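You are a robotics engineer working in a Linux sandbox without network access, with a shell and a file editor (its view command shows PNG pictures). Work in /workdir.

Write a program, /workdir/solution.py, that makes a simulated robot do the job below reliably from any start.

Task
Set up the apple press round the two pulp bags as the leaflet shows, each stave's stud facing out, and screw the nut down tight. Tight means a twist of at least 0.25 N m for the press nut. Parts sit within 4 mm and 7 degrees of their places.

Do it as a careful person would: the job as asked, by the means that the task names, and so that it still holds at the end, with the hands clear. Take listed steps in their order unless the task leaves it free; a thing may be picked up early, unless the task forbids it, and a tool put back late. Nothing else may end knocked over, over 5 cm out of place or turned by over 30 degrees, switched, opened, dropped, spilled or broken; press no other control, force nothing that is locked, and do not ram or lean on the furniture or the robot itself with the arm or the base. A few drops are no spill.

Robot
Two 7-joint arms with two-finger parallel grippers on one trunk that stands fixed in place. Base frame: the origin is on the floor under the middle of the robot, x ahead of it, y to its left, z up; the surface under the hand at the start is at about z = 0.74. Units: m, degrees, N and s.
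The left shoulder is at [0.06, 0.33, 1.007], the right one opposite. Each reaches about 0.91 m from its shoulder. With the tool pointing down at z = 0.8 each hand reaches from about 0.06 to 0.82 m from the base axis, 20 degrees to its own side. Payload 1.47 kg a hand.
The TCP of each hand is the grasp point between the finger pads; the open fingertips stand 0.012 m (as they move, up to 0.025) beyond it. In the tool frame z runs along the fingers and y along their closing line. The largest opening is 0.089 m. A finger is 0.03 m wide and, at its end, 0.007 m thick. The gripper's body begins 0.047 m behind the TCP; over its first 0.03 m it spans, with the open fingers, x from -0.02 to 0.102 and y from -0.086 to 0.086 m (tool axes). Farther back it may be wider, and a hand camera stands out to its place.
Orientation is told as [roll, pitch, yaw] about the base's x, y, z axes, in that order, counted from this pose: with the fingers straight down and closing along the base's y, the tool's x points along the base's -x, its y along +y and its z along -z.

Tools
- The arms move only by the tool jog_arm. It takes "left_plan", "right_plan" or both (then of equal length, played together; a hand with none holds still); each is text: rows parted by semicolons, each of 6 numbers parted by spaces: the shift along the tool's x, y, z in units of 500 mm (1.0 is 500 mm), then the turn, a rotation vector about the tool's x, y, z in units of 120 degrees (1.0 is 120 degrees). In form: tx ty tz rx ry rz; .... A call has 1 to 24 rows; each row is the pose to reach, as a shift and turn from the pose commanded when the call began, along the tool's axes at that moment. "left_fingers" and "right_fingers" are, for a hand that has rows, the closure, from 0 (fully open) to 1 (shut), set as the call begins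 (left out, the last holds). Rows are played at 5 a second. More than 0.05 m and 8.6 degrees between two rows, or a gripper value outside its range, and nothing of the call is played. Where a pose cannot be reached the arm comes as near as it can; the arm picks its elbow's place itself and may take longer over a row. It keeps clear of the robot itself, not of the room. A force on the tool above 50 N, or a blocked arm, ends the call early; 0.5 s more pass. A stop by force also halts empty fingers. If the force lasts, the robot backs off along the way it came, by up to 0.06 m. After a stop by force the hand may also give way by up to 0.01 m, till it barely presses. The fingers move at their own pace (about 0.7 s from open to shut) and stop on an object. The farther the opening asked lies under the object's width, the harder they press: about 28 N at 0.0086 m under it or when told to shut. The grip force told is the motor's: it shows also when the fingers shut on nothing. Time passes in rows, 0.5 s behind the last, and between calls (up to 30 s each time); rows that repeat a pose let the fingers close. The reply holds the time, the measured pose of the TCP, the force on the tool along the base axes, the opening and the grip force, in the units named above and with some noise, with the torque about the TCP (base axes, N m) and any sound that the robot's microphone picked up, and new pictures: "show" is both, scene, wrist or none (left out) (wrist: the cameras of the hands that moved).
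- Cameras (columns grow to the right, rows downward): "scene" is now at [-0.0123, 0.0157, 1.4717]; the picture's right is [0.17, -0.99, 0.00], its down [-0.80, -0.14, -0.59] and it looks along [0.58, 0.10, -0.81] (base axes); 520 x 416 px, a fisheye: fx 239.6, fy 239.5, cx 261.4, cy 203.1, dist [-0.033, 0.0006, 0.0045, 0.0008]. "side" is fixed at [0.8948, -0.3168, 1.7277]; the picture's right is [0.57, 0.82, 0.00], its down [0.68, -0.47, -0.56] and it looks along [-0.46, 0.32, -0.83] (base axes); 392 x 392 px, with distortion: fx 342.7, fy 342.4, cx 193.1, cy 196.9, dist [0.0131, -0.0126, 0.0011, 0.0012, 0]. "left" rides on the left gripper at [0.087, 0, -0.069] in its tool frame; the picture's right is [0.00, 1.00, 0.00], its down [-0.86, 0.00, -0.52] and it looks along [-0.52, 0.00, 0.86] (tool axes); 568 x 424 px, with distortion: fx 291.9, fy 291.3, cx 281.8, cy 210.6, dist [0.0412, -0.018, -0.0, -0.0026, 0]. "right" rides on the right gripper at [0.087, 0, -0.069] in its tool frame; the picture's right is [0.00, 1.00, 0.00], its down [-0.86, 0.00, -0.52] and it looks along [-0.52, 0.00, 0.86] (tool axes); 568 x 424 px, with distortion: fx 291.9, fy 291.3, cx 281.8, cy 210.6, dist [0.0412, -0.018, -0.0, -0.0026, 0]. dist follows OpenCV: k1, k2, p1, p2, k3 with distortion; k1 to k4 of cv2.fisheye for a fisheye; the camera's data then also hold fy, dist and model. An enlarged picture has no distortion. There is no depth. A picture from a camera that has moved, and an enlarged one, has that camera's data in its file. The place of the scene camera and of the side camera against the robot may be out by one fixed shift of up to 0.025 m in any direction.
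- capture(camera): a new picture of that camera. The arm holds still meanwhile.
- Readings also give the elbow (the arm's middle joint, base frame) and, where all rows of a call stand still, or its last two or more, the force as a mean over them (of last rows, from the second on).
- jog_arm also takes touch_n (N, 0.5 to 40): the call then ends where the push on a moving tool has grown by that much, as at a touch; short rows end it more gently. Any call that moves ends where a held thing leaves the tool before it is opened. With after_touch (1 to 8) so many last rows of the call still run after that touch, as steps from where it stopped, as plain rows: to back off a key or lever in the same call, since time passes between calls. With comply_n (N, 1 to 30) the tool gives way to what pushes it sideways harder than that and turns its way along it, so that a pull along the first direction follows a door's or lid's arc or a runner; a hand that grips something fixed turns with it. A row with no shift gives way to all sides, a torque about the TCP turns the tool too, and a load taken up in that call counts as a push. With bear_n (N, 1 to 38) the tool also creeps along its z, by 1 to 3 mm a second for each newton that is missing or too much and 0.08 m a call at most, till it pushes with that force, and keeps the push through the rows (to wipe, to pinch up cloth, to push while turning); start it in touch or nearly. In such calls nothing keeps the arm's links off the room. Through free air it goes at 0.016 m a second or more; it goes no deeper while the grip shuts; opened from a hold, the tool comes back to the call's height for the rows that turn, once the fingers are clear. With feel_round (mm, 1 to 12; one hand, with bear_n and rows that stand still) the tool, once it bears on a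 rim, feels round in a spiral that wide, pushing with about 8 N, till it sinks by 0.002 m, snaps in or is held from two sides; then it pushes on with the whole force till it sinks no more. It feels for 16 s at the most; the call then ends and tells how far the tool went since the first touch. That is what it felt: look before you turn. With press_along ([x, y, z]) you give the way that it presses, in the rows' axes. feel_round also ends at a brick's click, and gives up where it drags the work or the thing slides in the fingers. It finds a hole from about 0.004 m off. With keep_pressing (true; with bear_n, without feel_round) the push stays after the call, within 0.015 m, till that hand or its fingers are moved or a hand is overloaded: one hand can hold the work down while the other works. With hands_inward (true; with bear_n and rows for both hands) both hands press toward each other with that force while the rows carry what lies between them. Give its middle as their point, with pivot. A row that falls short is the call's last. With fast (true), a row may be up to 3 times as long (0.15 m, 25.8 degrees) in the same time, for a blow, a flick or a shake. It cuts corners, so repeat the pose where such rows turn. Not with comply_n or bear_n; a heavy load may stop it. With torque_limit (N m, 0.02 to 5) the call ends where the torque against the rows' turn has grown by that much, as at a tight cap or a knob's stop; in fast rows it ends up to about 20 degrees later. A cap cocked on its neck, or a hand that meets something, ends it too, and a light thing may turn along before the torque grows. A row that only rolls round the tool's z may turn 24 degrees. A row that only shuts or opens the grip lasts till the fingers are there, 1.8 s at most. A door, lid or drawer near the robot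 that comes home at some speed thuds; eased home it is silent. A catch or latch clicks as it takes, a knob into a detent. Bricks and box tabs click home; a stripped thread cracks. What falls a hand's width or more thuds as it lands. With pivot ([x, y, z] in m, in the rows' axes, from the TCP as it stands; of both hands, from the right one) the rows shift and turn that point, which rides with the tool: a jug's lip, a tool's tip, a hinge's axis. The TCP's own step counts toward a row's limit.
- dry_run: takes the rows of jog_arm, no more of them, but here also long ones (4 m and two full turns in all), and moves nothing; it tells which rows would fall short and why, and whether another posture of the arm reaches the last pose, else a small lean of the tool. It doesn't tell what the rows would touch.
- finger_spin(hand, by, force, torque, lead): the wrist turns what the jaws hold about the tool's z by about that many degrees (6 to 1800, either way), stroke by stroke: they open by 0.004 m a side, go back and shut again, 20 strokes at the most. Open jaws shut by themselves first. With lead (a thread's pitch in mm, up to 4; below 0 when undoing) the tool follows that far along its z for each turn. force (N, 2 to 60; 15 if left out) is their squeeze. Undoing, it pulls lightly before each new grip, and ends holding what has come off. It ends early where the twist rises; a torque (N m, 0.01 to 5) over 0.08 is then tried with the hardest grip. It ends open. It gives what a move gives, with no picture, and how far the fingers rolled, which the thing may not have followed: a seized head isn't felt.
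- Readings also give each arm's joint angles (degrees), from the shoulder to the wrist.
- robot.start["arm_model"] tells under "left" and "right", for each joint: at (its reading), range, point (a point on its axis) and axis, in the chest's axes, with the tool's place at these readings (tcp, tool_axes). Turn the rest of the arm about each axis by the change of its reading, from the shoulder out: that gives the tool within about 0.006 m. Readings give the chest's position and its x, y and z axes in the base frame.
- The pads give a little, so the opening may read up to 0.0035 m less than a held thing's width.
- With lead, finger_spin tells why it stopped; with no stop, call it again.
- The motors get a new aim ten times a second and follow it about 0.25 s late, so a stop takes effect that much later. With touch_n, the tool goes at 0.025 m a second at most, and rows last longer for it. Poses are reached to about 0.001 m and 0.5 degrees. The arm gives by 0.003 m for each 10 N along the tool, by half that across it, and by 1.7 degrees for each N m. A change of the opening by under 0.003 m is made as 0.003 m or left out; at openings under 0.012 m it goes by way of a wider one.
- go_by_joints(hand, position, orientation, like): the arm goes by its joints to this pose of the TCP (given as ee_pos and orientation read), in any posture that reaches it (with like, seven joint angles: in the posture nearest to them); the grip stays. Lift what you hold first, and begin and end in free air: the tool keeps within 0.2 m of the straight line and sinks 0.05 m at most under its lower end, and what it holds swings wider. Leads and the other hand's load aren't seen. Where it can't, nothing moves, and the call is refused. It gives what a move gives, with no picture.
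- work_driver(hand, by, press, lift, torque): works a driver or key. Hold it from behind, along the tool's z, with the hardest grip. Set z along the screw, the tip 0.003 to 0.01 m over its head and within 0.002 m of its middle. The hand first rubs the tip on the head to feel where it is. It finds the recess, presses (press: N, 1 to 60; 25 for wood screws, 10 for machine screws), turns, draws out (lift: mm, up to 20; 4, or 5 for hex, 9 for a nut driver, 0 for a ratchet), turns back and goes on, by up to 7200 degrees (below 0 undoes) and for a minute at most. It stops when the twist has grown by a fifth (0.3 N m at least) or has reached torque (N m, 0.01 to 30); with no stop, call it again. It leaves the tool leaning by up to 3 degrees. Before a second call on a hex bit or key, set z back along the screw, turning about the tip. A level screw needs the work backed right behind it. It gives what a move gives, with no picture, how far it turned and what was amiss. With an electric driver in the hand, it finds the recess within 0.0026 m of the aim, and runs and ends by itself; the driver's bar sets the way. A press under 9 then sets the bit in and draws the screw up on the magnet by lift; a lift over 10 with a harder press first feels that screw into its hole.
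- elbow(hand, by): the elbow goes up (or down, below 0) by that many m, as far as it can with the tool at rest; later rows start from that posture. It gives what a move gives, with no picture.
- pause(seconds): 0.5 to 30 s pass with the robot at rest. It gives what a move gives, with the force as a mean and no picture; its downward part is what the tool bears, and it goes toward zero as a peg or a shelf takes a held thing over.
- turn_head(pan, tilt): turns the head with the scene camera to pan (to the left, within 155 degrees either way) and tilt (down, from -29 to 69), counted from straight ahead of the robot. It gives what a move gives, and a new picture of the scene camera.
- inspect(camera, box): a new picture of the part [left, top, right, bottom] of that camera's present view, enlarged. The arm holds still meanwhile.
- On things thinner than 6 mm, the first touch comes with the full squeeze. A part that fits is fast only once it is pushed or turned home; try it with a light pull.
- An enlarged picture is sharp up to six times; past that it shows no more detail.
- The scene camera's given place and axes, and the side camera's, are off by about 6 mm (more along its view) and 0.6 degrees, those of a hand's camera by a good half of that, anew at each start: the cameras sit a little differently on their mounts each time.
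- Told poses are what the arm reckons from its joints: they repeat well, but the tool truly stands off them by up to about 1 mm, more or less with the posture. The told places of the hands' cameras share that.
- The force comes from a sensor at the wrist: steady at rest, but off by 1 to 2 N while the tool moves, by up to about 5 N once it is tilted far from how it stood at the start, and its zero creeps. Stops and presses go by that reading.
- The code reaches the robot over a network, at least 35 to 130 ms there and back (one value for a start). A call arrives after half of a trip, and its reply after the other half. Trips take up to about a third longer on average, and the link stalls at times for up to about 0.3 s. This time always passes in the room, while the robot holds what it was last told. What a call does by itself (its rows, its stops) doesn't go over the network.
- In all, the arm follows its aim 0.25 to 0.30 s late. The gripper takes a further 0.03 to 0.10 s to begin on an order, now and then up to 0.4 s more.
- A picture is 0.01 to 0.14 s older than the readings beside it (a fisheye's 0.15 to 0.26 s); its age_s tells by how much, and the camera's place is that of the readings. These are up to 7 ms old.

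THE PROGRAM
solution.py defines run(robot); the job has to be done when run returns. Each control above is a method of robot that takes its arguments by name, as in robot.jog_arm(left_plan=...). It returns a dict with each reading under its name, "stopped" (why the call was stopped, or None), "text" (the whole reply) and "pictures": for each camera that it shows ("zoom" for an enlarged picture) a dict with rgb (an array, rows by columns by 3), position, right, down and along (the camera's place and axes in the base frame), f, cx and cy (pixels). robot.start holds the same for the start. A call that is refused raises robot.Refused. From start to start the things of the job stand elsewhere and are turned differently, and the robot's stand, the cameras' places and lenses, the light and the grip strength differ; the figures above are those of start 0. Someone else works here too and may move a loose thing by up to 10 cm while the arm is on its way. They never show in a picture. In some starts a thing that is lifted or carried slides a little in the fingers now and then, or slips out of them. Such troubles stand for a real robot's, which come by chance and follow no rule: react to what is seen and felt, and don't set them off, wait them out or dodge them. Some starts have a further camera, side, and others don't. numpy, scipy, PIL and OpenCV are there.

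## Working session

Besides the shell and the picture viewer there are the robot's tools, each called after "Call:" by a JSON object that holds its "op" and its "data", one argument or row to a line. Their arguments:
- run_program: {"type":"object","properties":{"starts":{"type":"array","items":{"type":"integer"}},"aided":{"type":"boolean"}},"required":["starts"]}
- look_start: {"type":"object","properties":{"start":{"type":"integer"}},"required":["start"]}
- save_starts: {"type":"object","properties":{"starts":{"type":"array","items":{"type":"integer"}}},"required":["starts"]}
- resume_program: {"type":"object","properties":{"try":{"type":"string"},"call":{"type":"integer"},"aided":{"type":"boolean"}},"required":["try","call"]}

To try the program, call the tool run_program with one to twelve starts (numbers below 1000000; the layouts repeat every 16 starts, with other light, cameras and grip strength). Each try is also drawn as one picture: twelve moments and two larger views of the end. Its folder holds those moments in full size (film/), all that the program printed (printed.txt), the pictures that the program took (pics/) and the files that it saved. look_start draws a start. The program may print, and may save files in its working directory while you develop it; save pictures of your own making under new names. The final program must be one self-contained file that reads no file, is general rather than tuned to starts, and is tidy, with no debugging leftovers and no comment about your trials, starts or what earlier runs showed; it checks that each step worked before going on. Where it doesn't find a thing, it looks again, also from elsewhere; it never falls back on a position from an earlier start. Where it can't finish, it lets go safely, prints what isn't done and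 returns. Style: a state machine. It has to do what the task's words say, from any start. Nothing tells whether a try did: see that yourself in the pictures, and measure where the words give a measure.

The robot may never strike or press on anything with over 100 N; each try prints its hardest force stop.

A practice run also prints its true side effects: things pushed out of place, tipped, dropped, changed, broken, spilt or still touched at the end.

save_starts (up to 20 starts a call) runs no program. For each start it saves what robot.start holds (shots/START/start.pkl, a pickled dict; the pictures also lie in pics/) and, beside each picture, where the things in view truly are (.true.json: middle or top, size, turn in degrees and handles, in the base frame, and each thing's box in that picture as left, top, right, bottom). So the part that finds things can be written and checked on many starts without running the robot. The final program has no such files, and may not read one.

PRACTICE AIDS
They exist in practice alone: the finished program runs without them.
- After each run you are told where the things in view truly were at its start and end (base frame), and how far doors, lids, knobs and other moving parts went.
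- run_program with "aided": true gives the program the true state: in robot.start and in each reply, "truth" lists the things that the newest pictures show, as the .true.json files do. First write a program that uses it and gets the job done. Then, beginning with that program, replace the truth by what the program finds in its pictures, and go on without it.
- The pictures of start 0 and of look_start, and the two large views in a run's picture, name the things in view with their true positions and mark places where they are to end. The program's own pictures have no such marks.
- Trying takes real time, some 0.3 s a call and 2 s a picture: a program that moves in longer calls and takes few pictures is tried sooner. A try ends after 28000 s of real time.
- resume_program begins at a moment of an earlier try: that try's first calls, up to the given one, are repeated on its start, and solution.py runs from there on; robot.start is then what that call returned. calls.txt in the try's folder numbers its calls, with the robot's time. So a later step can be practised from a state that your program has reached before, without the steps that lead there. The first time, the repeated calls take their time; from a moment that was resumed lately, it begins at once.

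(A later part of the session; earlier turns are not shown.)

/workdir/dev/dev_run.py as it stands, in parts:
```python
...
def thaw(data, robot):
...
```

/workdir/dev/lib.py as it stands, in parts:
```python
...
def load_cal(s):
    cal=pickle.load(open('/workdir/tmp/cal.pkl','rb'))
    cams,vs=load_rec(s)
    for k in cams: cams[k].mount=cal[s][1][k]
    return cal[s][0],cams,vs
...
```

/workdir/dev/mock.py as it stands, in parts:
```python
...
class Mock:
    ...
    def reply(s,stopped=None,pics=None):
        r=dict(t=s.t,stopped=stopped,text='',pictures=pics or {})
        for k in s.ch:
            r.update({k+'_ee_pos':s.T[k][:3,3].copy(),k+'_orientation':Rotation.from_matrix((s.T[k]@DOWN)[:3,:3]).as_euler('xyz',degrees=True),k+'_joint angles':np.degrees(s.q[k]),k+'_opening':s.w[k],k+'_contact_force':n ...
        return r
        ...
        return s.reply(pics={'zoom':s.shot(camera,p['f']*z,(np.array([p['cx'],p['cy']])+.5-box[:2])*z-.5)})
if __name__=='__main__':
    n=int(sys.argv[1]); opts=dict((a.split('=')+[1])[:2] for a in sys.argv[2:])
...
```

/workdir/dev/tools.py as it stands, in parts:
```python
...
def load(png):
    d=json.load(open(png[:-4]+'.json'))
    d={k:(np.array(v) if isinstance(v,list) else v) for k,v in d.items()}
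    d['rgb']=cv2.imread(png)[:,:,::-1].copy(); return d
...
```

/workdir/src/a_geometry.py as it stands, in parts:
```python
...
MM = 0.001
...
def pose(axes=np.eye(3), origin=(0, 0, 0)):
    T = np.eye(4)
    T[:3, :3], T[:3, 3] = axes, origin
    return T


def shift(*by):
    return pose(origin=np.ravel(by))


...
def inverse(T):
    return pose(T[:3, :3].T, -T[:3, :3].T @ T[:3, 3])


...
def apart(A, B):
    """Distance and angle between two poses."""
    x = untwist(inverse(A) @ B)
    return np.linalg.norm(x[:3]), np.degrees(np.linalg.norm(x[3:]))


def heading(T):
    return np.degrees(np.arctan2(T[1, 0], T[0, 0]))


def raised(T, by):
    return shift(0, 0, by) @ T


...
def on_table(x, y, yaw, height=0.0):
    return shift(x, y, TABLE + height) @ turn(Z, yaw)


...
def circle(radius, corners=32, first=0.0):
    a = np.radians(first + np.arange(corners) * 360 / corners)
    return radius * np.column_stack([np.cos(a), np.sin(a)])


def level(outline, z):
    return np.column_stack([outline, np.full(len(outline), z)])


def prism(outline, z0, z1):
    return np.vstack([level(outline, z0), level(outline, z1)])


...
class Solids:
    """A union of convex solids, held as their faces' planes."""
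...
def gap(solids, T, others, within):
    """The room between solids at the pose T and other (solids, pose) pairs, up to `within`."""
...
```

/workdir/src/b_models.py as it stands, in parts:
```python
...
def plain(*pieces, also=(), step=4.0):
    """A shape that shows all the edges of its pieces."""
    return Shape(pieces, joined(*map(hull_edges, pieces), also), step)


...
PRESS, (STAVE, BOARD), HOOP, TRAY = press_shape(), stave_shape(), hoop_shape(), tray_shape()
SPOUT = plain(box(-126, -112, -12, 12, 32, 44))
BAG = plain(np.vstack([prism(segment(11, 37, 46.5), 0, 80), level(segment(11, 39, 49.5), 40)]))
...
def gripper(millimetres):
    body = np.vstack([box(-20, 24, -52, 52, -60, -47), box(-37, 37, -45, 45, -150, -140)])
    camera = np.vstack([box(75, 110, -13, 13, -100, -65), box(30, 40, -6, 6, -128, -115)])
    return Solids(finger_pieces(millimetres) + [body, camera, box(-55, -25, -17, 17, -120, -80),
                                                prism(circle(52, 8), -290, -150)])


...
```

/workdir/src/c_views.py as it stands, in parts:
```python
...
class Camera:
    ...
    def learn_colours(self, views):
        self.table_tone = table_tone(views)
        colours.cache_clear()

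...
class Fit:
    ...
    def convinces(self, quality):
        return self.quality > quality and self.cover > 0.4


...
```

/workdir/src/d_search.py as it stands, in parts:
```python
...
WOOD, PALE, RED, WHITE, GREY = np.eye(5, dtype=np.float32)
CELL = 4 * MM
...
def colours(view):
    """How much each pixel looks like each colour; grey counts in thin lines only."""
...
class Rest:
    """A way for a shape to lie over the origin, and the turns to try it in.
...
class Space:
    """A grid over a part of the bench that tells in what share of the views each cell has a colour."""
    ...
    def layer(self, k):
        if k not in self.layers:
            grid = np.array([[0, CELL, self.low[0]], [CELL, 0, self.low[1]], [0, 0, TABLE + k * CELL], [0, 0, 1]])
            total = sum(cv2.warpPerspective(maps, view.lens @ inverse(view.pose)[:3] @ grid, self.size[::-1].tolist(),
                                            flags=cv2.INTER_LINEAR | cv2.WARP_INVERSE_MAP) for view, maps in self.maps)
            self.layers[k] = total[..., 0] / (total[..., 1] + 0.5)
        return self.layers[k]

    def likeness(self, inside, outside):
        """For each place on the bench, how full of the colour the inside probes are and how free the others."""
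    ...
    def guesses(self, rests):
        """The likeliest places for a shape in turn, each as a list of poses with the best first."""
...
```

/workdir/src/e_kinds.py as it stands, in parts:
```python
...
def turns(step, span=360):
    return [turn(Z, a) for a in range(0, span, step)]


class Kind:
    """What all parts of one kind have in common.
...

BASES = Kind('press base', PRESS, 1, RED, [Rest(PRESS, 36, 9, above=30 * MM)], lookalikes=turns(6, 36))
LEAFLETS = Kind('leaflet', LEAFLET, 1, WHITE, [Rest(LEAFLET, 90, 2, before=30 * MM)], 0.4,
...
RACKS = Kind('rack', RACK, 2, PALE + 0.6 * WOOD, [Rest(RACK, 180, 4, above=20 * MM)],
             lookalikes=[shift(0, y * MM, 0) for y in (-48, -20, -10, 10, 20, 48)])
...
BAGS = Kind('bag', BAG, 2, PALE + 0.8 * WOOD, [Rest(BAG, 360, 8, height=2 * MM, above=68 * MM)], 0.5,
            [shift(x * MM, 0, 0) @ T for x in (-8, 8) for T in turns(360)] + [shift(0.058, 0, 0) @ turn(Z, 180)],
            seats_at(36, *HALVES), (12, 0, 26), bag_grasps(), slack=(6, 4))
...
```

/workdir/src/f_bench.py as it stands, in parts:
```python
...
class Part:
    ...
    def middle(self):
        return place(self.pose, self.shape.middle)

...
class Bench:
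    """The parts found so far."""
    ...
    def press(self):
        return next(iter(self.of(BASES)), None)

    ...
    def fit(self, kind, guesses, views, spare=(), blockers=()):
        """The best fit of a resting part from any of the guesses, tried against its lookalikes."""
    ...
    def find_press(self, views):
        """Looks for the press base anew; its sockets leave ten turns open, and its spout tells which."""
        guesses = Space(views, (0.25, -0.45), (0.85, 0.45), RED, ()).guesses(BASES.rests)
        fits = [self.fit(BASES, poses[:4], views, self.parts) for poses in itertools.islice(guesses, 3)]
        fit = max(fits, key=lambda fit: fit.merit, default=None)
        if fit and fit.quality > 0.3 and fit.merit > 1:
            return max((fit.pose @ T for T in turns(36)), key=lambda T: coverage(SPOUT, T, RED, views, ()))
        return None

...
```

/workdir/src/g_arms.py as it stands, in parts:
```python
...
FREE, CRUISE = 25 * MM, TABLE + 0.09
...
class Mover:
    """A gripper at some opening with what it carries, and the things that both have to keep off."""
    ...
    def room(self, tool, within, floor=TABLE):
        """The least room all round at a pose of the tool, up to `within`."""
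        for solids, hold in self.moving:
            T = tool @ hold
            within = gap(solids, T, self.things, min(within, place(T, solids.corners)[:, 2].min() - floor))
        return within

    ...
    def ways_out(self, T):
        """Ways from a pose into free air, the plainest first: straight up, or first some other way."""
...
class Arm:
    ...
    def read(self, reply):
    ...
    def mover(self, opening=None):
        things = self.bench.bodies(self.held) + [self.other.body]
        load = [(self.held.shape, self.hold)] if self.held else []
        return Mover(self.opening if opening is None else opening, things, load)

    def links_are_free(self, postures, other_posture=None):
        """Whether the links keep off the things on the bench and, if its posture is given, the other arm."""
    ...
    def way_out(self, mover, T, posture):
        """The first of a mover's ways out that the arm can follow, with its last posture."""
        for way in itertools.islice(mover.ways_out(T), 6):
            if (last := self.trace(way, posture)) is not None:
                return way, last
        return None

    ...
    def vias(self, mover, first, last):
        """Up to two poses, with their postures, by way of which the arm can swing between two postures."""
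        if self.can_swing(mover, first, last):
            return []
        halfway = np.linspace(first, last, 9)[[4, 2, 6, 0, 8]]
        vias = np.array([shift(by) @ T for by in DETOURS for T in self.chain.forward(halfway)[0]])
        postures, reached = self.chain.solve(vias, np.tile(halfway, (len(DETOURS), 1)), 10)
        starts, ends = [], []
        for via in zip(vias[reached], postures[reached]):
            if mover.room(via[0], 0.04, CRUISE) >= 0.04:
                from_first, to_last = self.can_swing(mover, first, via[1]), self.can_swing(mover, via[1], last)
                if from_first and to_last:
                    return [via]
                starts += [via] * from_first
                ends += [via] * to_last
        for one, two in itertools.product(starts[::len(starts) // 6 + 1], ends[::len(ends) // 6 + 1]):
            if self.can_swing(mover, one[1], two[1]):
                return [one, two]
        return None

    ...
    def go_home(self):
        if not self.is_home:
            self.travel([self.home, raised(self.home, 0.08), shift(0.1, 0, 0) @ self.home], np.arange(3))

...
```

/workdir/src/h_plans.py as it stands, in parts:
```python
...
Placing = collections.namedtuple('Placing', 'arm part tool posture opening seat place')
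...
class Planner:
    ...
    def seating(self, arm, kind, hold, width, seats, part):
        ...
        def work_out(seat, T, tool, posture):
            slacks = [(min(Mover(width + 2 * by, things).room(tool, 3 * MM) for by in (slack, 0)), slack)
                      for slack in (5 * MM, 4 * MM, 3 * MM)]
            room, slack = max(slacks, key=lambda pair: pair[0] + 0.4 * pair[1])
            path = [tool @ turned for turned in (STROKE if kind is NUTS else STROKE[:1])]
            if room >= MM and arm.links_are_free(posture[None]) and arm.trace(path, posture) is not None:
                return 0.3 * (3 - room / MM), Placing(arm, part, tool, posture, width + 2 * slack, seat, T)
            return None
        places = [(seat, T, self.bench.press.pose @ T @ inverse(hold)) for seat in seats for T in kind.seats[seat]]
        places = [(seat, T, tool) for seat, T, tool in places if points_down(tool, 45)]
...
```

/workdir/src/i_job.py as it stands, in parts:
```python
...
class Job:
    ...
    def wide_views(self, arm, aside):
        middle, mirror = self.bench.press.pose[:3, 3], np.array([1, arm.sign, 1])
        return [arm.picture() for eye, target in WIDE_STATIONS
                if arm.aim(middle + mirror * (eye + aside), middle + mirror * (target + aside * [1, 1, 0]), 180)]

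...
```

View /workdir/tmp/a.png

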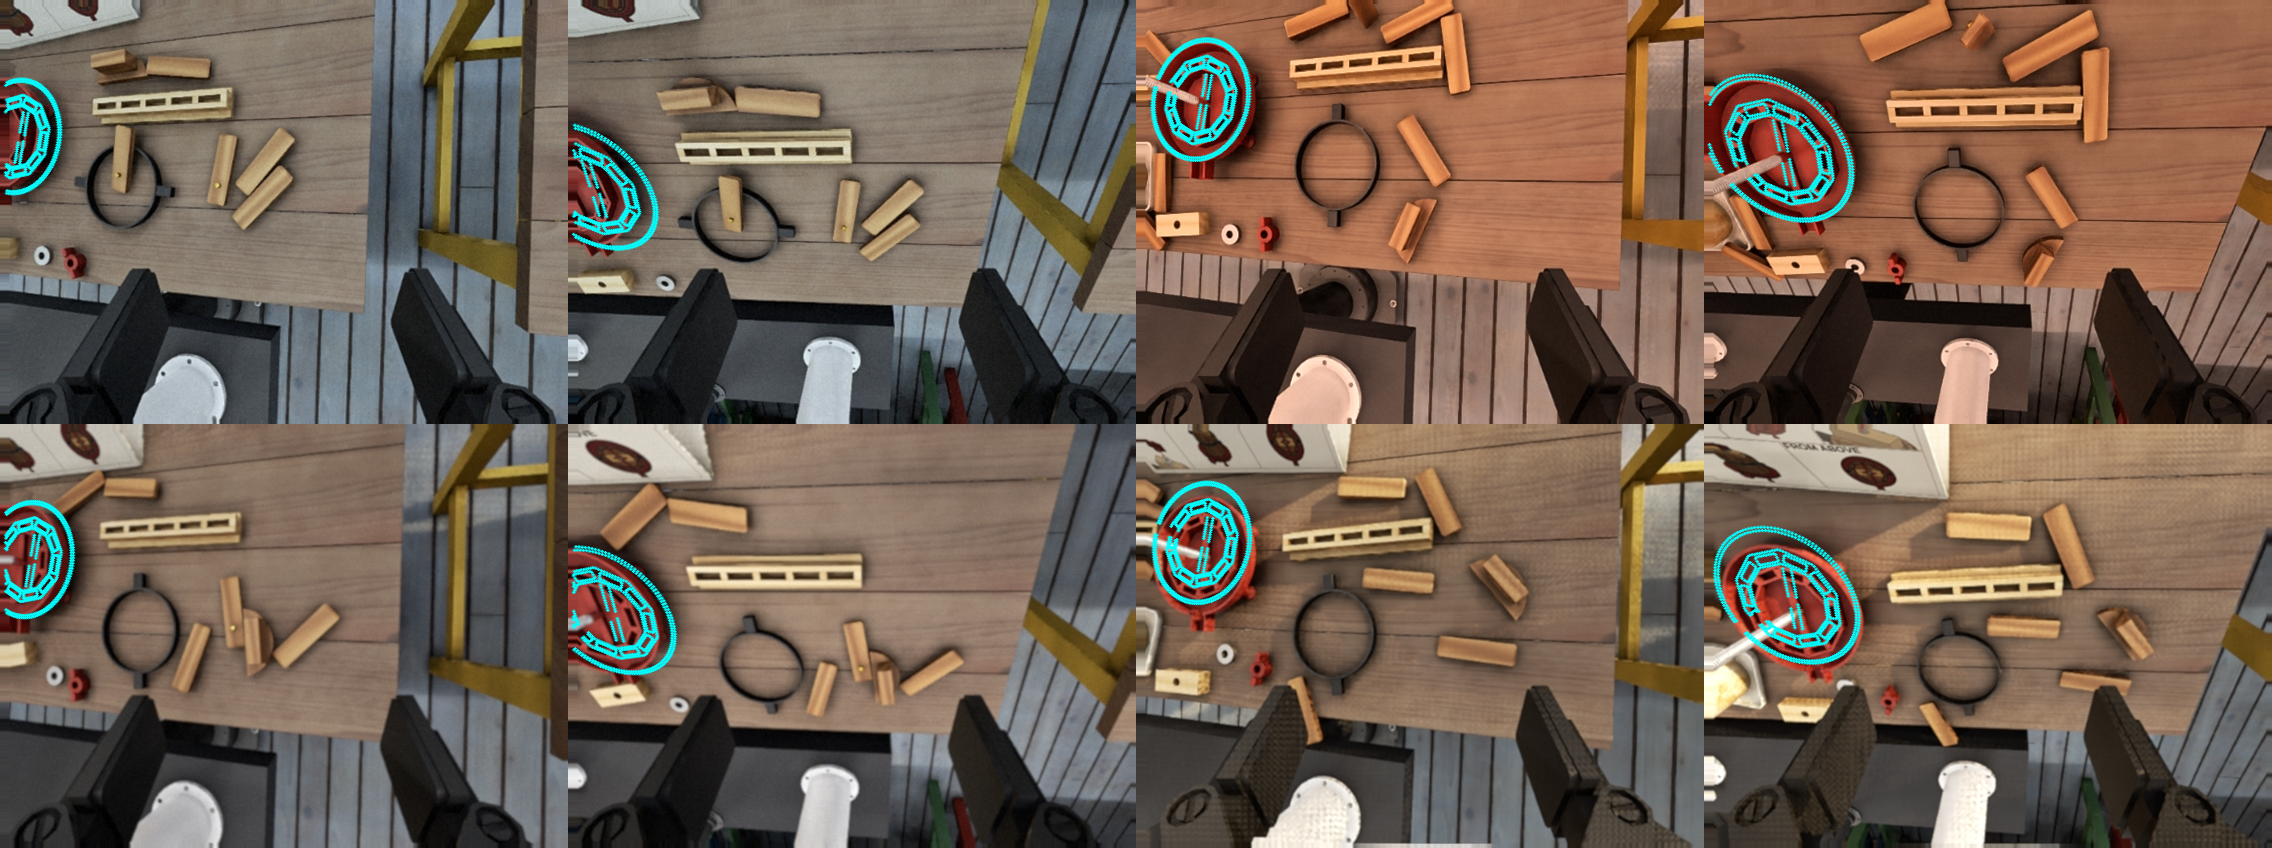

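```bash
cd /workdir && python3 - <<'EOF'
import re
p='src/b_models.py'; s=open(p).read()
s=s.replace("SPOUT = plain(","BOWL = Solids([prism(circle(102, 24), 29, 54)])\nSPOUT = plain(")
open(p,'w').write(s)
p='src/e_kinds.py'; s=open(p).read()
s=s.replace("BASES = Kind('press base', PRESS, 1, RED, [Rest(PRESS, 36, 9, above=30 * MM)], lookalikes=turns(6, 36))",
"BASES = Kind('press base', PRESS, 1, RED, [Rest(BOWL, 36, 9, height=29 * MM)],\n             lookalikes=turns(6, 36) + [shift(*by * MM, 0) for radius in (5, 11) for by in circle(radius, 6)])")
open(p,'w').write(s)
EOF
cat > tmp/f2.py <<'EOF'
import sys; sys.path.insert(0,'/workdir/dev')
from lib import *
for s in range(16,32):
    P,cams,vs=load_cal(s)
    if s==16: print([(v.side,v.tag,v.pose[:3,3].round(2)) for v in vs])
    for c in cams.values(): c.mount=c.told
    views=[min((v for v in vs if v.tag=='survey' and v.side==k),key=lambda v:np.linalg.norm(v.pose[:3,3]-[.4,sg*.28,1.2])) for k,sg in(('left',1),('right',-1))]
    for v in views: v.camera.learn_colours([v])
    gs=list(itertools.islice(Space(views,(0.25,-0.45),(0.85,0.45),RED,()).guesses(BASES.rests),3))
    b=Bench(); t=time.time()
    fits=[b.fit(BASES,p[:4],views) for p in gs]
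    T=b.find_press(views)
    print(s,[((g[0][:2,3]-P[:2,3])*1000).round() for g in gs],['%.2f/%.2f'%(f.quality,f.cover) for f in fits],T is not None and np.round(apart(T,P),3),round(time.time()-t,1))
EOF
OMP_NUM_THREADS=1 python3 tmp/f2.py
```

```text
[('right', 'survey', array([ 0.36, -0.58,  1.18])), ('right', 'survey', array([ 0.65, -0.42,  1.16])), ('right', 'survey', array([ 0.64, -0.14,  1.18])), ('right', 'survey', array([ 0.3 , -0.1 ,  1.18])), ('right', 'survey', array([ 0.34, -0.34,  1.18])), ('left', 'survey', array([0.36, 0.58, 1.18])), ('left', 'survey', array([0.65, 0.42, 1.16])), ('left', 'survey', array([0.64, 0.14, 1.18])), ('left', 'survey', array([0.3 , 0.1 , 1.18])), ('left', 'survey', array([0.34, 0.34, 1.18])), ('right', 'press', array([ 0.46, -0.05,  1.12])), ('right', 'press', array([ 0.51, -0.01,  1.15])), ('right', 'press', array([0.33, 0.09, 1.1 ])), ('left', 'press', array([0.46, 0.15, 1.12])), ('left', 'press', array([0.51, 0.11, 1.15])), ('left', 'press', array([0.33, 0.01, 1.1 ]))]
16 [array([ 6., -4.]), array([-26.,  -4.])] ['0.96/0.97', '0.32/0.86'] [0.003 0.199] 0.9
17 [array([-0.,  2.]), array([-28., -10.]), array([  4., 110.])] ['0.94/0.96', '0.31/0.80', '0.14/0.28'] [0.002 0.259] 0.9
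18 [array([ 6., -3.]), array([-30.,  -7.]), array([78., 25.])] ['0.67/0.96', '0.28/0.89', '0.19/0.52'] [0.002 0.154] 1.5
19 [array([-2., -1.]), array([-26., -13.]), array([-14., -17.])] ['0.70/0.95', '0.30/0.78', '0.35/0.81'] [0.003 0.543] 1.0
20 [array([-26.,  -6.]), array([-2., -6.]), array([ 10., -38.])] ['0.27/0.79', '0.45/0.86', '0.29/0.78'] [  0.006 160.554] 1.5
21 [array([ -3., -11.]), array([1., 1.]), array([-27., -15.])] ['0.93/0.96', '0.93/0.96', '0.32/0.79'] [0.001 0.21 ] 1.6
22 [array([ -1., -10.]), array([-21., -14.]), array([-13., -30.])] ['0.86/0.92', '0.32/0.78', '0.31/0.78'] [0.003 0.261] 1.0
23 [array([-8.,  5.]), array([-16., -11.]), array([16.,  1.])] ['0.95/0.97', '0.69/0.96', '0.50/0.91'] [0.008 0.27 ] 2.0
24 [array([-1., -7.]), array([-29., -11.]), array([ 3., 13.])] ['0.93/0.96', '0.33/0.81', '0.93/0.96'] [0.004 0.409] 1.5
25 [array([7., 0.]), array([-21.,  -8.]), array([-41.,  44.])] ['0.77/0.95', '0.31/0.81', '0.31/0.68'] [0.009 0.832] 1.0
26 [array([-24., -17.]), array([-20.,  -5.]), array([-4., -9.])] ['0.29/0.80', '0.27/0.83', '0.87/0.96'] [0.005 0.729] 1.0
27 [array([-25., -11.]), array([11., -7.]), array([-37., -23.])] ['0.32/0.86', '0.53/0.85', '0.28/0.83'] [0.002 8.545] 1.3
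28 [array([ -7., -22.]), array([-27., -18.]), array([ 57., -18.])] ['0.69/0.99', '0.32/0.86', '0.21/0.58'] [0.008 0.421] 0.9
29 [array([ 5., -5.]), array([-27.,  -9.]), array([ 57., -21.])] ['0.64/0.97', '0.31/0.89', '0.23/0.61'] [0.003 0.129] 1.5
30 [array([  6., -10.]), array([-26., -10.]), array([82.,  6.])] ['0.65/0.99', '0.30/0.91', '0.21/0.52'] [0.003 0.087] 1.5
31 [array([ -6., -15.]), array([-26., -11.]), array([-14.,   9.])] ['0.35/0.94', '0.28/0.81', '0.58/0.96'] [ 0.002 54.281] 0.9
```

```bash
cd /workdir && python3 - <<'EOF'
p='src/e_kinds.py'; s=open(p).read()
s=s.replace("""[Rest(BOWL, 36, 9, height=29 * MM)],
             lookalikes=turns(6, 36) + [shift(*by * MM, 0) for radius in (5, 11) for by in circle(radius, 6)])""",
"""[Rest(BOWL, 1, 1, height=29 * MM)], lookalikes=turns(6, 36))""")
open(p,'w').write(s)
p='src/f_bench.py'; s=open(p).read()
a=s.index("        fits = [self.fit(BASES, poses[:4]"); b=s.index("            return max((fit.pose @ T for T in turns(36))")
s=s[:a]+"""        around = [shift(x * MM, y * MM, 0) @ T for x in range(-16, 17, 8) for y in range(-16, 17, 8) for T in turns(12, 36)]
        fits = [self.fit(BASES, [poses[0] @ change for change in around], views, self.parts)
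                for poses in itertools.islice(guesses, 3)]
        fit = max(fits, key=lambda fit: fit.merit, default=None)
        if fit and fit.convinces(0.45):
"""+s[b:]
open(p,'w').write(s)
p='tmp/f2.py'; s=open(p).read()
s=s.replace("fits=[b.fit(BASES,p[:4],views) for p in gs]","fits=[]").replace("    if s==16: print","    if 0: print")
open(p,'w').write(s)
EOF
OMP_NUM_THREADS=1 python3 tmp/f2.py
```

```text
16 [array([ 6., -4.]), array([-26.,  -4.]), array([-86., -56.])] [] [0.003 0.195] 3.5
17 [array([-0., -2.]), array([-28., -10.]), array([-52.,  18.])] [] [0.002 0.255] 3.9
18 [array([ 6., -3.]), array([-30.,  -7.]), array([-6., 25.])] [] [0.006 0.195] 3.1
19 [array([-26., -13.]), array([-2., -1.]), array([-42.,  19.])] [] [0.003 0.543] 3.1
20 [array([-26.,  -6.]), array([-2., -6.]), array([ 26., -26.])] [] [0.004 0.353] 2.9
21 [array([1., 1.]), array([-23.,  -7.]), array([ -3., -19.])] [] [0.001 0.207] 3.3
22 [array([ 3., -2.]), array([-21.,  -2.]), array([-25., -18.])] [] [0.003 0.263] 3.3
23 [array([-8.,  5.]), array([-24.,  -7.]), array([-64.,  21.])] [] [0.008 0.279] 3.0
24 [array([-1., -7.]), array([-29., -11.]), array([-5., 25.])] [] [0.004 0.408] 3.0
25 [array([3., 0.]), array([-29.,  -4.]), array([15.,  0.])] [] [0.008 0.81 ] 3.1
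26 [array([-20.,  -5.]), array([4., 3.]), array([16., -1.])] [] [0.005 0.679] 3.5
27 [array([-37., -23.]), array([-25., -15.]), array([-21.,  -3.])] [] [0.003 0.797] 3.0
28 [array([  1., -10.]), array([-27., -18.]), array([-59.,  10.])] [] [0.011 0.164] 4.3
29 [array([ 5., -5.]), array([-31.,  -9.]), array([ 57., -21.])] [] [0.003 0.311] 3.2
30 [array([  6., -10.]), array([-26., -10.]), array([42., 50.])] [] [0.005 0.304] 2.9
31 [array([-6., -7.]), array([-26., -11.]), array([-10.,  29.])] [] [0.002 0.329] 2.9
```

```bash
cd /workdir && cat > tmp/f3.py <<'EOF'
import sys; sys.path.insert(0,'/workdir/dev')
from lib import *
ims=[]
for s in range(16,32):
    P,cams,vs=load_cal(s)
    for c in cams.values(): c.mount=c.told
    views=[min((v for v in vs if v.tag=='survey' and v.side==k),key=lambda v:np.linalg.norm(v.pose[:3,3]-[.4,sg*.28,1.2])) for k,sg in(('left',1),('right',-1))]
    for v in views: v.camera.learn_colours([v])
    sp=Space(views,(0.25,-0.45),(0.85,0.45),RED,())
    L=sp.layer(12); ims.append((L*255).astype(np.uint8))
    m=sp.likeness(level(np.vstack([circle(r*MM,48) for r in (50,80,95)]),.05),level(circle(.11,64),.05))
    i=np.array(np.unravel_index(m.argmax(),m.shape)); print(s,((sp.low[:2]+i*CELL-P[:2,3])*1000).round(),m.max())
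cv2.imwrite('tmp/a.png',np.vstack([np.hstack(ims[k:k+4]) for k in range(0,16,4)]))
EOF
OMP_NUM_THREADS=1 python3 tmp/f3.py
```

```text
16 [ 2. -4.] 0.44758776
17 [4. 2.] 0.39166856
18 [-2.  1.] 0.44689828
19 [ 6. -1.] 0.36812243
20 [2. 2.] 0.35172668
21 [ 1. -3.] 0.38960356
22 [ 3. -2.] 0.37926865
23 [-4.  5.] 0.42273003
24 [3. 1.] 0.39676136
25 [7. 4.] 0.39216846
26 [ 4. -5.] 0.34687907
27 [-1. -3.] 0.31561667
28 [-3. -6.] 0.4058029
29 [-3. -1.] 0.39419678
30 [2. 2.] 0.4507223
31 [-6.  1.] 0.35374862
```

View /workdir/tmp/a.png

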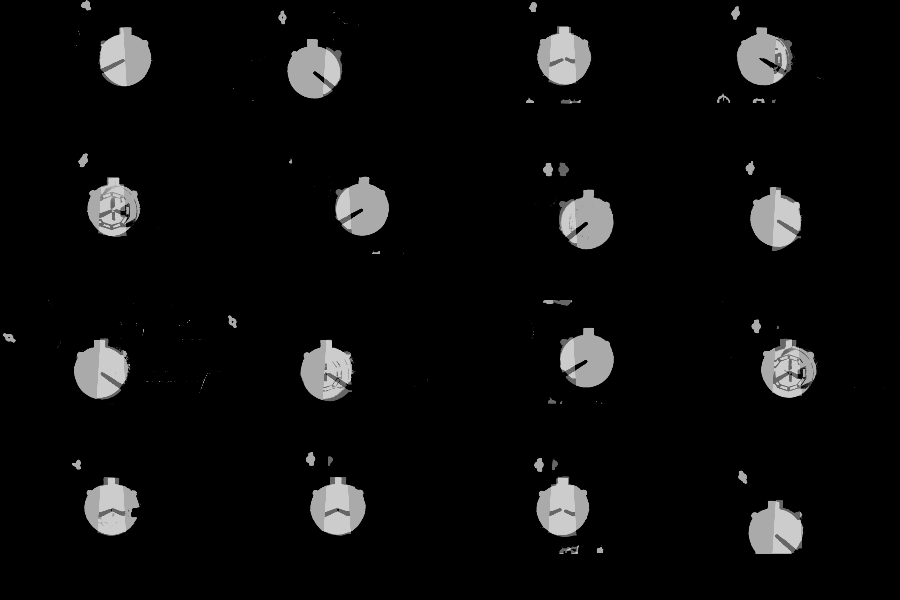

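```bash
cd /workdir && python3 - <<'EOF'
p='src/b_models.py'; s=open(p).read()
s=s.replace("BOWL = Solids([prism(circle(102, 24), 29, 54)])\n","")
open(p,'w').write(s)
p='src/e_kinds.py'; s=open(p).read()
s=s.replace("[Rest(BOWL, 1, 1, height=29 * MM)], lookalikes","(), lookalikes")
open(p,'w').write(s)
p='src/f_bench.py'; s=open(p).read()
a=s.index("        guesses = Space(views, (0.25"); b=s.index("            return max((fit.pose @ T for T in turns(36))")
s=s[:a]+"""        space = Space(views, (0.25, -0.45), (0.85, 0.45), RED, ())
        bowl, round_it = np.vstack([circle(radius, 48) for radius in (50, 80, 95)]), circle(110, 64)
        likeness = space.likeness(level(bowl, 50) * MM, level(round_it, 50) * MM)
        spot = space.low[:2] + CELL * np.array(np.unravel_index(likeness.argmax(), likeness.shape))
        guesses = [on_table(*spot + by * MM, yaw) for by in (0, *circle(8, 6)) for yaw in (-12, 0, 12)]
        fit = self.fit(BASES, guesses, views, self.parts)
        if fit.convinces(0.45):
"""+s[b:]
open(p,'w').write(s)
p='tmp/f2.py'; s=open(p).read()
s=s.replace("gs=list(itertools.islice(Space(views,(0.25,-0.45),(0.85,0.45),RED,()).guesses(BASES.rests),3))","gs=[]")
open(p,'w').write(s)
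EOF
OMP_NUM_THREADS=1 python3 tmp/f2.py; (time OMP_NUM_THREADS=1 timeout 560 python3 dev/mock.py 16) 2>&1 | tail -30
```

```text
16 [] [] [0.003 0.195] 0.3
17 [] [] [0.002 0.255] 0.4
18 [] [] [0.005 0.545] 0.6
19 [] [] [0.003 0.543] 0.3
20 [] [] [0.005 0.146] 0.6
21 [] [] [0.001 0.205] 0.4
22 [] [] [0.003 0.263] 0.4
23 [] [] [0.008 0.269] 0.4
24 [] [] [0.004 0.409] 0.4
25 [] [] [0.008 0.802] 0.4
26 [] [] [0.005 0.693] 0.5
27 [] [] [0.004 0.54 ] 0.8
28 [] [] [0.007 0.251] 0.8
29 [] [] [0.003 0.204] 0.8
30 [] [] [0.002 0.184] 0.8
31 [] [] [0.002 0.329] 0.5
SEAT: the left arm has no clear way
Traceback (most recent call last):
  File "/workdir/dev/dev_run.py", line 151, in run
    job.run(state)
    ~~~~~~~^^^^^^^
  File "/workdir/src/i_job.py", line 51, in run
    state = getattr(self, state.name.lower())()
  File "/workdir/dev/dev_run.py", line 89, in state
    return inner(self)
  File "/workdir/src/i_job.py", line 232, in find_stud
    giver.other.look(part.middle, sights, 0.2, np.array(hidden))
    ~~~~~~~~~~~~~~~~^^^^^^^^^^^^^^^^^^^^^^^^^^^^^^^^^^^^^^^^^^^^
  File "/workdir/src/g_arms.py", line 423, in look
    return self.travel(goals, np.repeat(costs + np.zeros(len(sights)), 12) + blocked) // 12
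           ~~~~~~~~~~~^^^^^^^^^^^^^^^^^^^^^^^^^^^^^^^^^^^^^^^^^^^^^^^^^^^^^^^^^^^^^^^
  File "/workdir/src/g_arms.py", line 338, in travel
    if postures[k] is not None and (legs := self.route(goals[k], postures[k])):
                                            ~~~~~~~~~~^^^^^^^^^^^^^^^^^^^^^^^
  File "/workdir/src/g_arms.py", line 286, in route
    vias = self.vias(mover, leave[1], arrive[1])
  File "/workdir/src/g_arms.py", line 306, in vias
    ends += [via] * to_last
            ~~~~~~^~~~~~~~~
TypeError: can't multiply sequence by non-int of type 'numpy.bool'

MOCK 16 t 146 cpu 51 hits 0 bad [('half plate', array([ 0.48, 26.08])), ('half plate', array([ 0.27, 86.7 ])), ('stave', array([ 0.41, 95.95])), ('stave', array([ 0.21, 90.37])), ('stave', array([ 0.31, 85.46])), ('stave', array([  0.33, 119.  ])), ('stave', array([ 0.15, 86.34])), ('stave', array([  0.31, 149.07])), ('stave', array([ 0.44, 95.79])), ('stave', array([ 0.45, 94.36])), ('stave', array([  0.2 , 119.78])), ('stave', array([  0.38, 114.84])), ('hoop', array([0.28, 4.62])), ('bridge', array([0.27, 5.5 ])), ('washer', array([  0.29, 120.  ])), ('nut', array([  0.34, 120.57]))] states {'survey': 1, 'drag': 0, 'set_down': 1, 'hand_over': 0, 'recover': 5}

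real	0m51.734s
user	0m51.303s
sys	0m0.330s
```

```bash
cd /workdir && cat tmp/mock/16/log.txt | cut -c1-220 | head -90
```

```text
[0 t=0 cpu=1] FIND_PRESS 
[7 t=10 cpu=2] CALIBRATE 
   calibrate 0.687 [483.7   50.29 740.67] -0.003 [-0.2  0.  -1.7 -0.   0.1 -0. ] [ 0.2  0.  -1.7 -0.  -0.1  0. ]
   found press:1 leafl:1 rack:0 bag:2 tray:1 bridg:1 hoop:1 washe:1 nut:1 half :2 stave:10 MISSING rack
[45 t=56 cpu=36] CHOOSE 
[45 t=56 cpu=37] LOOK Pick l bag at [352 302 785] tip [ 30 -33  78] z [-0.37 -0.01 -0.93] opening 0.05 way 2
   refit bag True q 0.828 c 0.997 n 94 [-0.3 -1.4  0.2  0.   0.  -0. ]
[48 t=59 cpu=37] PICK 
   ease [ 0.  0.  0.  0.  0. -0.] [0. 0. 0.]
   grip 36.0 [0. 0. 0.] [0. 0. 0.]
[51 t=66 cpu=37] CARRY 
[51 t=66 cpu=37] SEAT Placing l bag at [354 302 905] tip [517  80 855] z [-0.37  0.   -0.93] opening 0.048 seat 0
   load bag  q 0.772 c 0.0 n 64 [ 0.7 -0.4  0.2 -0.   0.2  0.3]
   press press base  q 0.697 c 0.0 n 497 [ 1.2 -0.   0.2 -0.   0.  -0. ]
   stop 56 touch
   feel True [-2.3 -0.  -5.6 -0.   0.   0. ] [0. 0. 0.] [0. 0. 0.]
[59 t=80 cpu=37] VERIFY 
   seated bag True q 0.773 c 0.0 n 73 [ 0.5  0.5 -0.1  0.1 -0.1 -0.2]
[60 t=80 cpu=37] CHOOSE 
[60 t=80 cpu=38] LOOK Pick l bag at [355 219 785] tip [30 33 78] z [-0.37 -0.02 -0.93] opening 0.05 way 2
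   refit bag True q 0.911 c 0.848 n 94 [ 0.   1.5  0.2 -0.   0.1 -0. ]
[63 t=83 cpu=38] PICK 
   ease [-0. -0.  0. -0. -0. -0.] [0. 0. 0.]
   grip 35.5 [0. 0. 0.] [0. 0. 0.]
[66 t=90 cpu=38] CARRY 
[66 t=90 cpu=38] SEAT Placing l bag at [357 219 905] tip [518  20 855] z [-0.37  0.   -0.93] opening 0.048 seat 1
   SETBACK the left arm has no clear way
[66 t=90 cpu=38] RECOVER 
[67 t=91 cpu=38] CARRY 
[67 t=91 cpu=38] SEAT Placing l bag at [357 219 905] tip [518  20 855] z [-0.37  0.   -0.93] opening 0.048 seat 1
   SETBACK the left arm has no clear way
[67 t=91 cpu=39] RECOVER 
[68 t=91 cpu=39] CARRY 
[68 t=91 cpu=39] SEAT Placing l bag at [357 219 905] tip [518  20 855] z [-0.37  0.   -0.93] opening 0.048 seat 1
   SETBACK the left arm has no clear way
[68 t=91 cpu=39] RECOVER 
[69 t=92 cpu=39] CARRY 
[69 t=92 cpu=39] SEAT Placing l bag at [357 219 905] tip [518  20 855] z [-0.37  0.   -0.93] opening 0.048 seat 1
   SETBACK the left arm has no clear way
[69 t=92 cpu=40] RECOVER 
[70 t=92 cpu=40] CARRY 
[70 t=92 cpu=40] SEAT Placing l bag at [357 219 905] tip [518  20 855] z [-0.37  0.   -0.93] opening 0.048 seat 1
   SETBACK the left arm has no clear way
[70 t=92 cpu=40] RECOVER 
[71 t=93 cpu=40] SET_DOWN 
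   stop 74 touch
   feel True [-18.3   0.  -45.3  -0.    0.    0. ] [0. 0. 0.] [0. 0. 0.]
[76 t=101 cpu=44] SURVEY 
   found press:1 leafl:1 rack:1 bag:2 tray:1 bridg:1 hoop:1 washe:1 nut:1 half :2 stave:10 MISSING rack
[83 t=108 cpu=47] CHOOSE 
[83 t=108 cpu=47] LOOK Pick l bag at [544 409 808] tip [ 30 -33  78] z [ 0.38  0.   -0.93] opening 0.05 way 2
   refit bag True q 0.748 c 0.997 n 53 [ 0.2  0.1  0.7 -0.  -0.   0. ]
[86 t=111 cpu=47] PICK 
   ease [ 0.  0.  0. -0. -0. -0.] [0. 0. 0.]
   grip 36.0 [0. 0. 0.] [0. 0. 0.]
[89 t=118 cpu=47] CARRY 
[89 t=118 cpu=47] SEAT Placing l bag at [544 409 899] tip [452  20 855] z [ 0.37  0.   -0.93] opening 0.048 seat 1
   load bag  q 0.858 c 0.0 n 53 [0.1 0.2 0.4 0.1 0.5 0.1]
   press press base  q 0.617 c 0.0 n 331 [-0.7  0.3  0.2  0.   0.  -0. ]
   stop 95 touch
   feel True [ 2.4  0.1 -5.9 -0.  -0.  -0. ] [0. 0. 0.] [0. 0. 0.]
[97 t=132 cpu=48] VERIFY 
   seated bag True q 0.85 c 0.0 n 53 [ 0.1 -0.1  0.6 -0.1 -0.1 -0.1]
[98 t=132 cpu=48] CHOOSE 
[98 t=132 cpu=50] LOOK Pick l stave at [470 279 747] tip [-18   0  -4] z [-0.01 -0.09 -1.  ] opening 0.039 way 2
   stud False flip 0 [None, None, np.float64(0.0), np.float64(0.0)]
   refit stave True q 0.9 c 0.996 n 92 [-1.3  0.2 -1.5  0.1 -0.6 -0.9]
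[102 t=136 cpu=50] PICK 
   ease [ 0. -0. -0. -0. -0.  0.] [0. 0. 0.]
   grip 30.0 [0. 0. 0.] [0. 0. 0.]
[106 t=144 cpu=50] CARRY 
[106 t=144 cpu=51] FIND_STUD HandOver l stave at [471 281 868] tip [393 254 960] z [-0.5  -0.56 -0.66]
Traceback (most recent call last):
  File "/workdir/dev/dev_run.py", line 151, in run
    job.run(state)
    ~~~~~~~^^^^^^^
  File "/workdir/src/i_job.py", line 51, in run
    state = getattr(self, state.name.lower())()
  File "/workdir/dev/dev_run.py", line 89, in state
    return inner(self)
  File "/workdir/src/i_job.py", line 232, in find_stud
    giver.other.look(part.middle, sights, 0.2, np.array(hidden))
    ~~~~~~~~~~~~~~~~^^^^^^^^^^^^^^^^^^^^^^^^^^^^^^^^^^^^^^^^^^^^
  File "/workdir/src/g_arms.py", line 423, in look
    return self.travel(goals, np.repeat(costs + np.zeros(len(sights)), 12) + blocked) // 12
           ~~~~~~~~~~~^^^^^^^^^^^^^^^^^^^^^^^^^^^^^^^^^^^^^^^^^^^^^^^^^^^^^^^^^^^^^^^
  File "/workdir/src/g_arms.py", line 338, in travel
    if postures[k] is not None and (legs := self.route(goals[k], postures[k])):
                                            ~~~~~~~~~~^^^^^^^^^^^^^^^^^^^^^^^
  File "/workdir/src/g_arms.py", line 286, in route
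```

```bash
cd /workdir && sed -i 's/starts += \[via\] \* from_first/starts += [via] if from_first else []/; s/ends += \[via\] \* to_last/ends += [via] if to_last else []/' src/g_arms.py && cat > dev/snap.py <<'EOF'
"""helpers to look into a snapshot: job=snap('tmp/mock/16',66,'seat')"""
import sys,os; sys.path.insert(0,'/workdir/dev')
exec(compile(open('/workdir/dev/lib.py').read(),'/workdir/dev/lib.py','exec'))
exec(compile(open('/workdir/dev/dev_run.py').read(),'/workdir/dev/dev_run.py','exec'))
def note(*a): print(*[round(float(x),3) if isinstance(x,(float,np.floating)) else x for x in a])
def folder(d): return d if os.path.isdir(d) else glob.glob(f'/workdir/runs/{d}*')[0]
def trace(d): return pickle.load(open(folder(d)+'/trace.pkl','rb'))
def snap(d,n,name=None):
    sn=[x for x in trace(d)['snaps'] if x[0]==n and name in (None,x[1])][0]
    return thaw(sn[2],None)
EOF
cat > tmp/s1.py <<'EOF'
exec(open('/workdir/dev/snap.py').read())
j=snap('tmp/mock/16',66,'seat'); arm,part,tool,posture,opening,seat,T=j.plan
over=j.bench.press.pose@T@shift(part.kind.entry)@inverse(arm.hold)
q=arm.trace([over],posture); print(np.degrees(posture),q)
m=arm.mover(); print(m.room(over,.01),[(p.kind.name,gap(part.shape,over@arm.hold,[p.body],.02),gap(gripper(36),over,[p.body],.02)) for p in j.bench.parts if p.kind in(BASES,BAGS)])
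print(arm.links_are_free(q[None],arm.other.joints),arm.way_out(m,over,q),arm.way_out(m,arm.tool,arm.joints))
EOF
OMP_NUM_THREADS=1 python3 tmp/s1.py
```

```text
[27.4  38.18  3.04 80.41  9.06 80.82 27.1 ] [0.49 0.66 0.06 1.33 0.16 1.48 0.5 ]
0.009999951797846574 [('press base', np.float64(0.00999999999999994), np.float64(0.009999951797846574)), ('bag', 0.02, 0.02), ('bag', 0.02, 0.02)]
True None ([array([[ 0.93,  0.04, -0.38,  0.39],
       [ 0.04, -1.  , -0.01,  0.22],
       [-0.38, -0.  , -0.93,  0.94],
       [ 0.  ,  0.  ,  0.  ,  1.  ]])], array([ 0.23, -0.08,  0.02,  2.17,  0.11,  1.42,  0.25]))
```

```bash
cd /workdir && cat >> tmp/s1.py <<'EOF'
for w in m.ways_out(over): print([T[:3,3] for T in w], arm.trace(w,q))
for h in np.arange(0,.25,.015): print(round(h,3),round(m.room(raised(over,h),.03),4),round(m.room(raised(over,h),.03,CRUISE),4))
print(over)
EOF
OMP_NUM_THREADS=1 python3 tmp/s1.py
```

```text
[27.4  38.18  3.04 80.41  9.06 80.82 27.1 ] [0.49 0.66 0.06 1.33 0.16 1.48 0.5 ]
0.009999951797846574 [('press base', np.float64(0.00999999999999994), np.float64(0.009999951797846574)), ('bag', 0.02, 0.02), ('bag', 0.02, 0.02)]
True None ([array([[ 0.93,  0.04, -0.38,  0.39],
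       [ 0.04, -1.  , -0.01,  0.22],
       [-0.38, -0.  , -0.93,  0.94],
       [ 0.  ,  0.  ,  0.  ,  1.  ]])], array([ 0.23, -0.08,  0.02,  2.17,  0.11,  1.42,  0.25]))
[array([0.52, 0.01, 0.88]), array([0.52, 0.01, 1.06])] None
[array([0.52, 0.01, 0.88]), array([0.53, 0.01, 0.91]), array([0.53, 0.01, 1.06])] None
[array([0.52, 0.01, 0.88]), array([0.52, 0.01, 1.06])] None
[array([0.52, 0.01, 0.88]), array([0.53, 0.01, 0.91]), array([0.53, 0.01, 1.06])] None
[array([0.52, 0.01, 0.88]), array([0.53, 0.01, 0.91]), array([0.53, 0.01, 1.06])] None
[array([0.52, 0.01, 0.88]), array([0.52, 0.02, 0.91]), array([0.52, 0.02, 1.06])] None
[array([0.52, 0.01, 0.88]), array([0.52, 0.02, 0.91]), array([0.52, 0.02, 1.06])] None
[array([0.52, 0.01, 0.88]), array([0.51, 0.02, 0.91]), array([0.51, 0.02, 1.06])] [0.48 0.66 0.07 0.82 0.17 1.98 0.58]
[array([0.52, 0.01, 0.88]), array([0.51, 0.01, 0.91]), array([0.51, 0.01, 1.06])] None
[array([0.52, 0.01, 0.88]), array([0.51, 0.  , 0.91]), array([0.51, 0.  , 1.06])] None
[array([0.52, 0.01, 0.88]), array([ 0.52, -0.  ,  0.91]), array([ 0.52, -0.  ,  1.  ])] [0.5  0.67 0.07 0.99 0.16 1.81 0.57]
[array([0.52, 0.01, 0.88]), array([0.52, 0.  , 0.91]), array([0.52, 0.  , 1.06])] None
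[array([0.52, 0.01, 0.88]), array([0.54, 0.01, 0.9 ]), array([0.54, 0.01, 1.05])] None
[array([0.52, 0.01, 0.88]), array([ 0.5 , -0.01,  0.9 ]), array([ 0.5 , -0.01,  0.99])] [0.51 0.61 0.07 1.11 0.17 1.75 0.58]
[array([0.52, 0.01, 0.88]), array([ 0.52, -0.01,  0.9 ]), array([ 0.52, -0.01,  0.98])] [0.51 0.69 0.07 1.02 0.16 1.76 0.58]
[array([0.52, 0.01, 0.88]), array([ 0.53, -0.01,  0.9 ]), array([ 0.53, -0.01,  0.98])] [0.5  0.75 0.07 0.92 0.16 1.8  0.57]
[array([0.52, 0.01, 0.88]), array([0.55, 0.01, 0.88]), array([0.55, 0.01, 1.06])] None
[array([0.52, 0.01, 0.88]), array([ 0.5 , -0.01,  0.88]), array([ 0.5 , -0.01,  0.99])] [0.52 0.6  0.08 1.13 0.17 1.73 0.59]
[array([0.52, 0.01, 0.88]), array([ 0.52, -0.02,  0.88]), array([ 0.52, -0.02,  0.94])] [0.52 0.71 0.07 1.08 0.16 1.68 0.58]
[array([0.52, 0.01, 0.88]), array([ 0.54, -0.01,  0.88]), array([ 0.54, -0.01,  0.94])] [0.5  0.78 0.07 0.95 0.15 1.73 0.56]
[array([0.52, 0.01, 0.88]), array([0.53, 0.01, 0.91]), array([0.53, 0.01, 1.06])] None
[array([0.52, 0.01, 0.88]), array([0.52, 0.02, 0.91]), array([0.52, 0.02, 1.06])] None
[array([0.52, 0.01, 0.88]), array([0.52, 0.02, 0.91]), array([0.52, 0.02, 1.06])] None
[array([0.52, 0.01, 0.88]), array([0.51, 0.02, 0.91]), array([0.51, 0.02, 1.06])] [0.48 0.66 0.07 0.82 0.17 1.98 0.58]
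[array([0.52, 0.01, 0.88]), array([0.51, 0.01, 0.91]), array([0.51, 0.01, 1.06])] None
[array([0.52, 0.01, 0.88]), array([0.51, 0.  , 0.91]), array([0.51, 0.  , 1.06])] None
[array([0.52, 0.01, 0.88]), array([ 0.52, -0.  ,  0.91]), array([ 0.52, -0.  ,  1.  ])] [0.5  0.67 0.07 0.99 0.16 1.81 0.57]
[array([0.52, 0.01, 0.88]), array([0.52, 0.  , 0.91]), array([0.52, 0.  , 1.06])] None
[array([0.52, 0.01, 0.88]), array([0.54, 0.01, 0.9 ]), array([0.54, 0.01, 1.05])] None
[array([0.52, 0.01, 0.88]), array([0.5 , 0.01, 0.9 ]), array([0.5 , 0.01, 1.05])] [0.5  0.59 0.07 0.96 0.17 1.91 0.59]
[array([0.52, 0.01, 0.88]), array([ 0.5 , -0.01,  0.9 ]), array([ 0.5 , -0.01,  0.99])] [0.51 0.61 0.07 1.11 0.17 1.75 0.58]
[array([0.52, 0.01, 0.88]), array([ 0.52, -0.01,  0.9 ]), array([ 0.52, -0.01,  0.98])] [0.51 0.69 0.07 1.02 0.16 1.76 0.58]
[array([0.52, 0.01, 0.88]), array([ 0.53, -0.01,  0.9 ]), array([ 0.53, -0.01,  0.98])] [0.5  0.75 0.07 0.92 0.16 1.8  0.57]
[array([0.52, 0.01, 0.88]), array([0.55, 0.01, 0.88]), array([0.55, 0.01, 1.06])] None
[array([0.52, 0.01, 0.88]), array([ 0.5 , -0.01,  0.88]), array([ 0.5 , -0.01,  0.99])] [0.52 0.6  0.08 1.13 0.17 1.73 0.59]
[array([0.52, 0.01, 0.88]), array([ 0.52, -0.02,  0.88]), array([ 0.52, -0.02,  0.94])] [0.52 0.71 0.07 1.08 0.16 1.68 0.58]
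[array([0.52, 0.01, 0.88]), array([ 0.54, -0.01,  0.88]), array([ 0.54, -0.01,  0.94])] [0.5  0.78 0.07 0.95 0.15 1.73 0.56]
0.0 0.01 -0.0272
0.015 0.01 -0.0122
0.03 0.01 0.0028
0.045 0.01 0.01
0.06 0.01 0.01
0.075 0.01 0.01
0.09 0.0117 0.0117
0.105 0.0154 0.0154
0.12 0.0154 0.0154
0.135 0.0154 0.0154
0.15 0.016 0.016
0.165 0.019 0.019
0.18 0.03 0.03
0.195 0.03 0.03
0.21 0.03 0.03
0.225 0.03 0.03
0.24 0.03 0.03
[[ 0.93 -0.   -0.37  0.52]
 [-0.   -1.    0.    0.01]
 [-0.37 -0.   -0.93  0.88]
 [ 0.    0.    0.    1.  ]]
```

```bash
cd /workdir && python3 - <<'EOF'
p='src/g_arms.py'; s=open(p).read()
s=s.replace("itertools.islice(mover.ways_out(T), 6)","itertools.islice(mover.ways_out(T), 24)")
open(p,'w').write(s)
p='src/h_plans.py'; s=open(p).read()
s=s.replace("""            if room >= MM and arm.links_are_free(posture[None]) and arm.trace(path, posture) is not None:
                return 0.3 * (3 - room / MM), Placing(arm, part, tool, posture, width + 2 * slack, seat, T)
            return None
""","""            if room < MM or not arm.links_are_free(posture[None]) or arm.trace(path, posture) is None:
                return None
            over = tool @ hold @ shift(kind.entry) @ inverse(hold)
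            way_in = arm.way_out(Mover(width, things, [(kind.shape, hold)]), over, posture)
            if not way_in or not arm.way_out(Mover(width + 2 * slack, things + [(kind.shape, tool @ hold)]), tool, posture):
                return None
            return 0.3 * (3 - room / MM), Placing(arm, part, tool, posture, width + 2 * slack, seat, T)
""")
open(p,'w').write(s)
EOF
cat > tmp/s2.py <<'EOF'
exec(open('/workdir/dev/mock.py').read().split("if __name__")[0])
m=Mock(16,{}); 
j=thaw([x for x in pickle.load(open('tmp/mock/16/trace.pkl','rb'))['snaps'] if x[1]=='choose'][0][2],m)
a=j.arms[0]; a.read(m.reply()); j.arms[1].read(m.reply())
def note(*a): print(*a)
j.arms[1].go_home(); vs=j.wide_views(a,np.zeros(3))
for p in m.parts:
    if p.kind is RACKS and p.middle[1]>0:
        f=j.bench.fit(RACKS,[p.pose],vs); print(f.quality,f.cover,p.middle)
        sp=Space(vs,(.1,0),(.9,.7),RACKS.colour,j.bench.parts)
        for g in itertools.islice(sp.guesses(RACKS.rests),4): print(g[0][:3,3],heading(g[0]),heading(p.pose))
cv2.imwrite('tmp/a.png',np.vstack([np.hstack([v.rgb for v in vs[:3]]),np.hstack([(colours(v)[...,:3]*255).astype(np.uint8) for v in vs[:3]])])[...,::-1])
EOF
OMP_NUM_THREADS=1 python3 tmp/s2.py
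```

```text
0.7589509326944576 0.97648484 [0.54 0.33 0.75]
[0.52 0.33 0.74] -2.0 -0.04092788248861162
[0.55 0.3  0.74] -2.0 -0.04092788248861162
[0.55 0.33 0.74] 2.0 -0.04092788248861162
[0.55 0.35 0.74] 2.0 -0.04092788248861162
```

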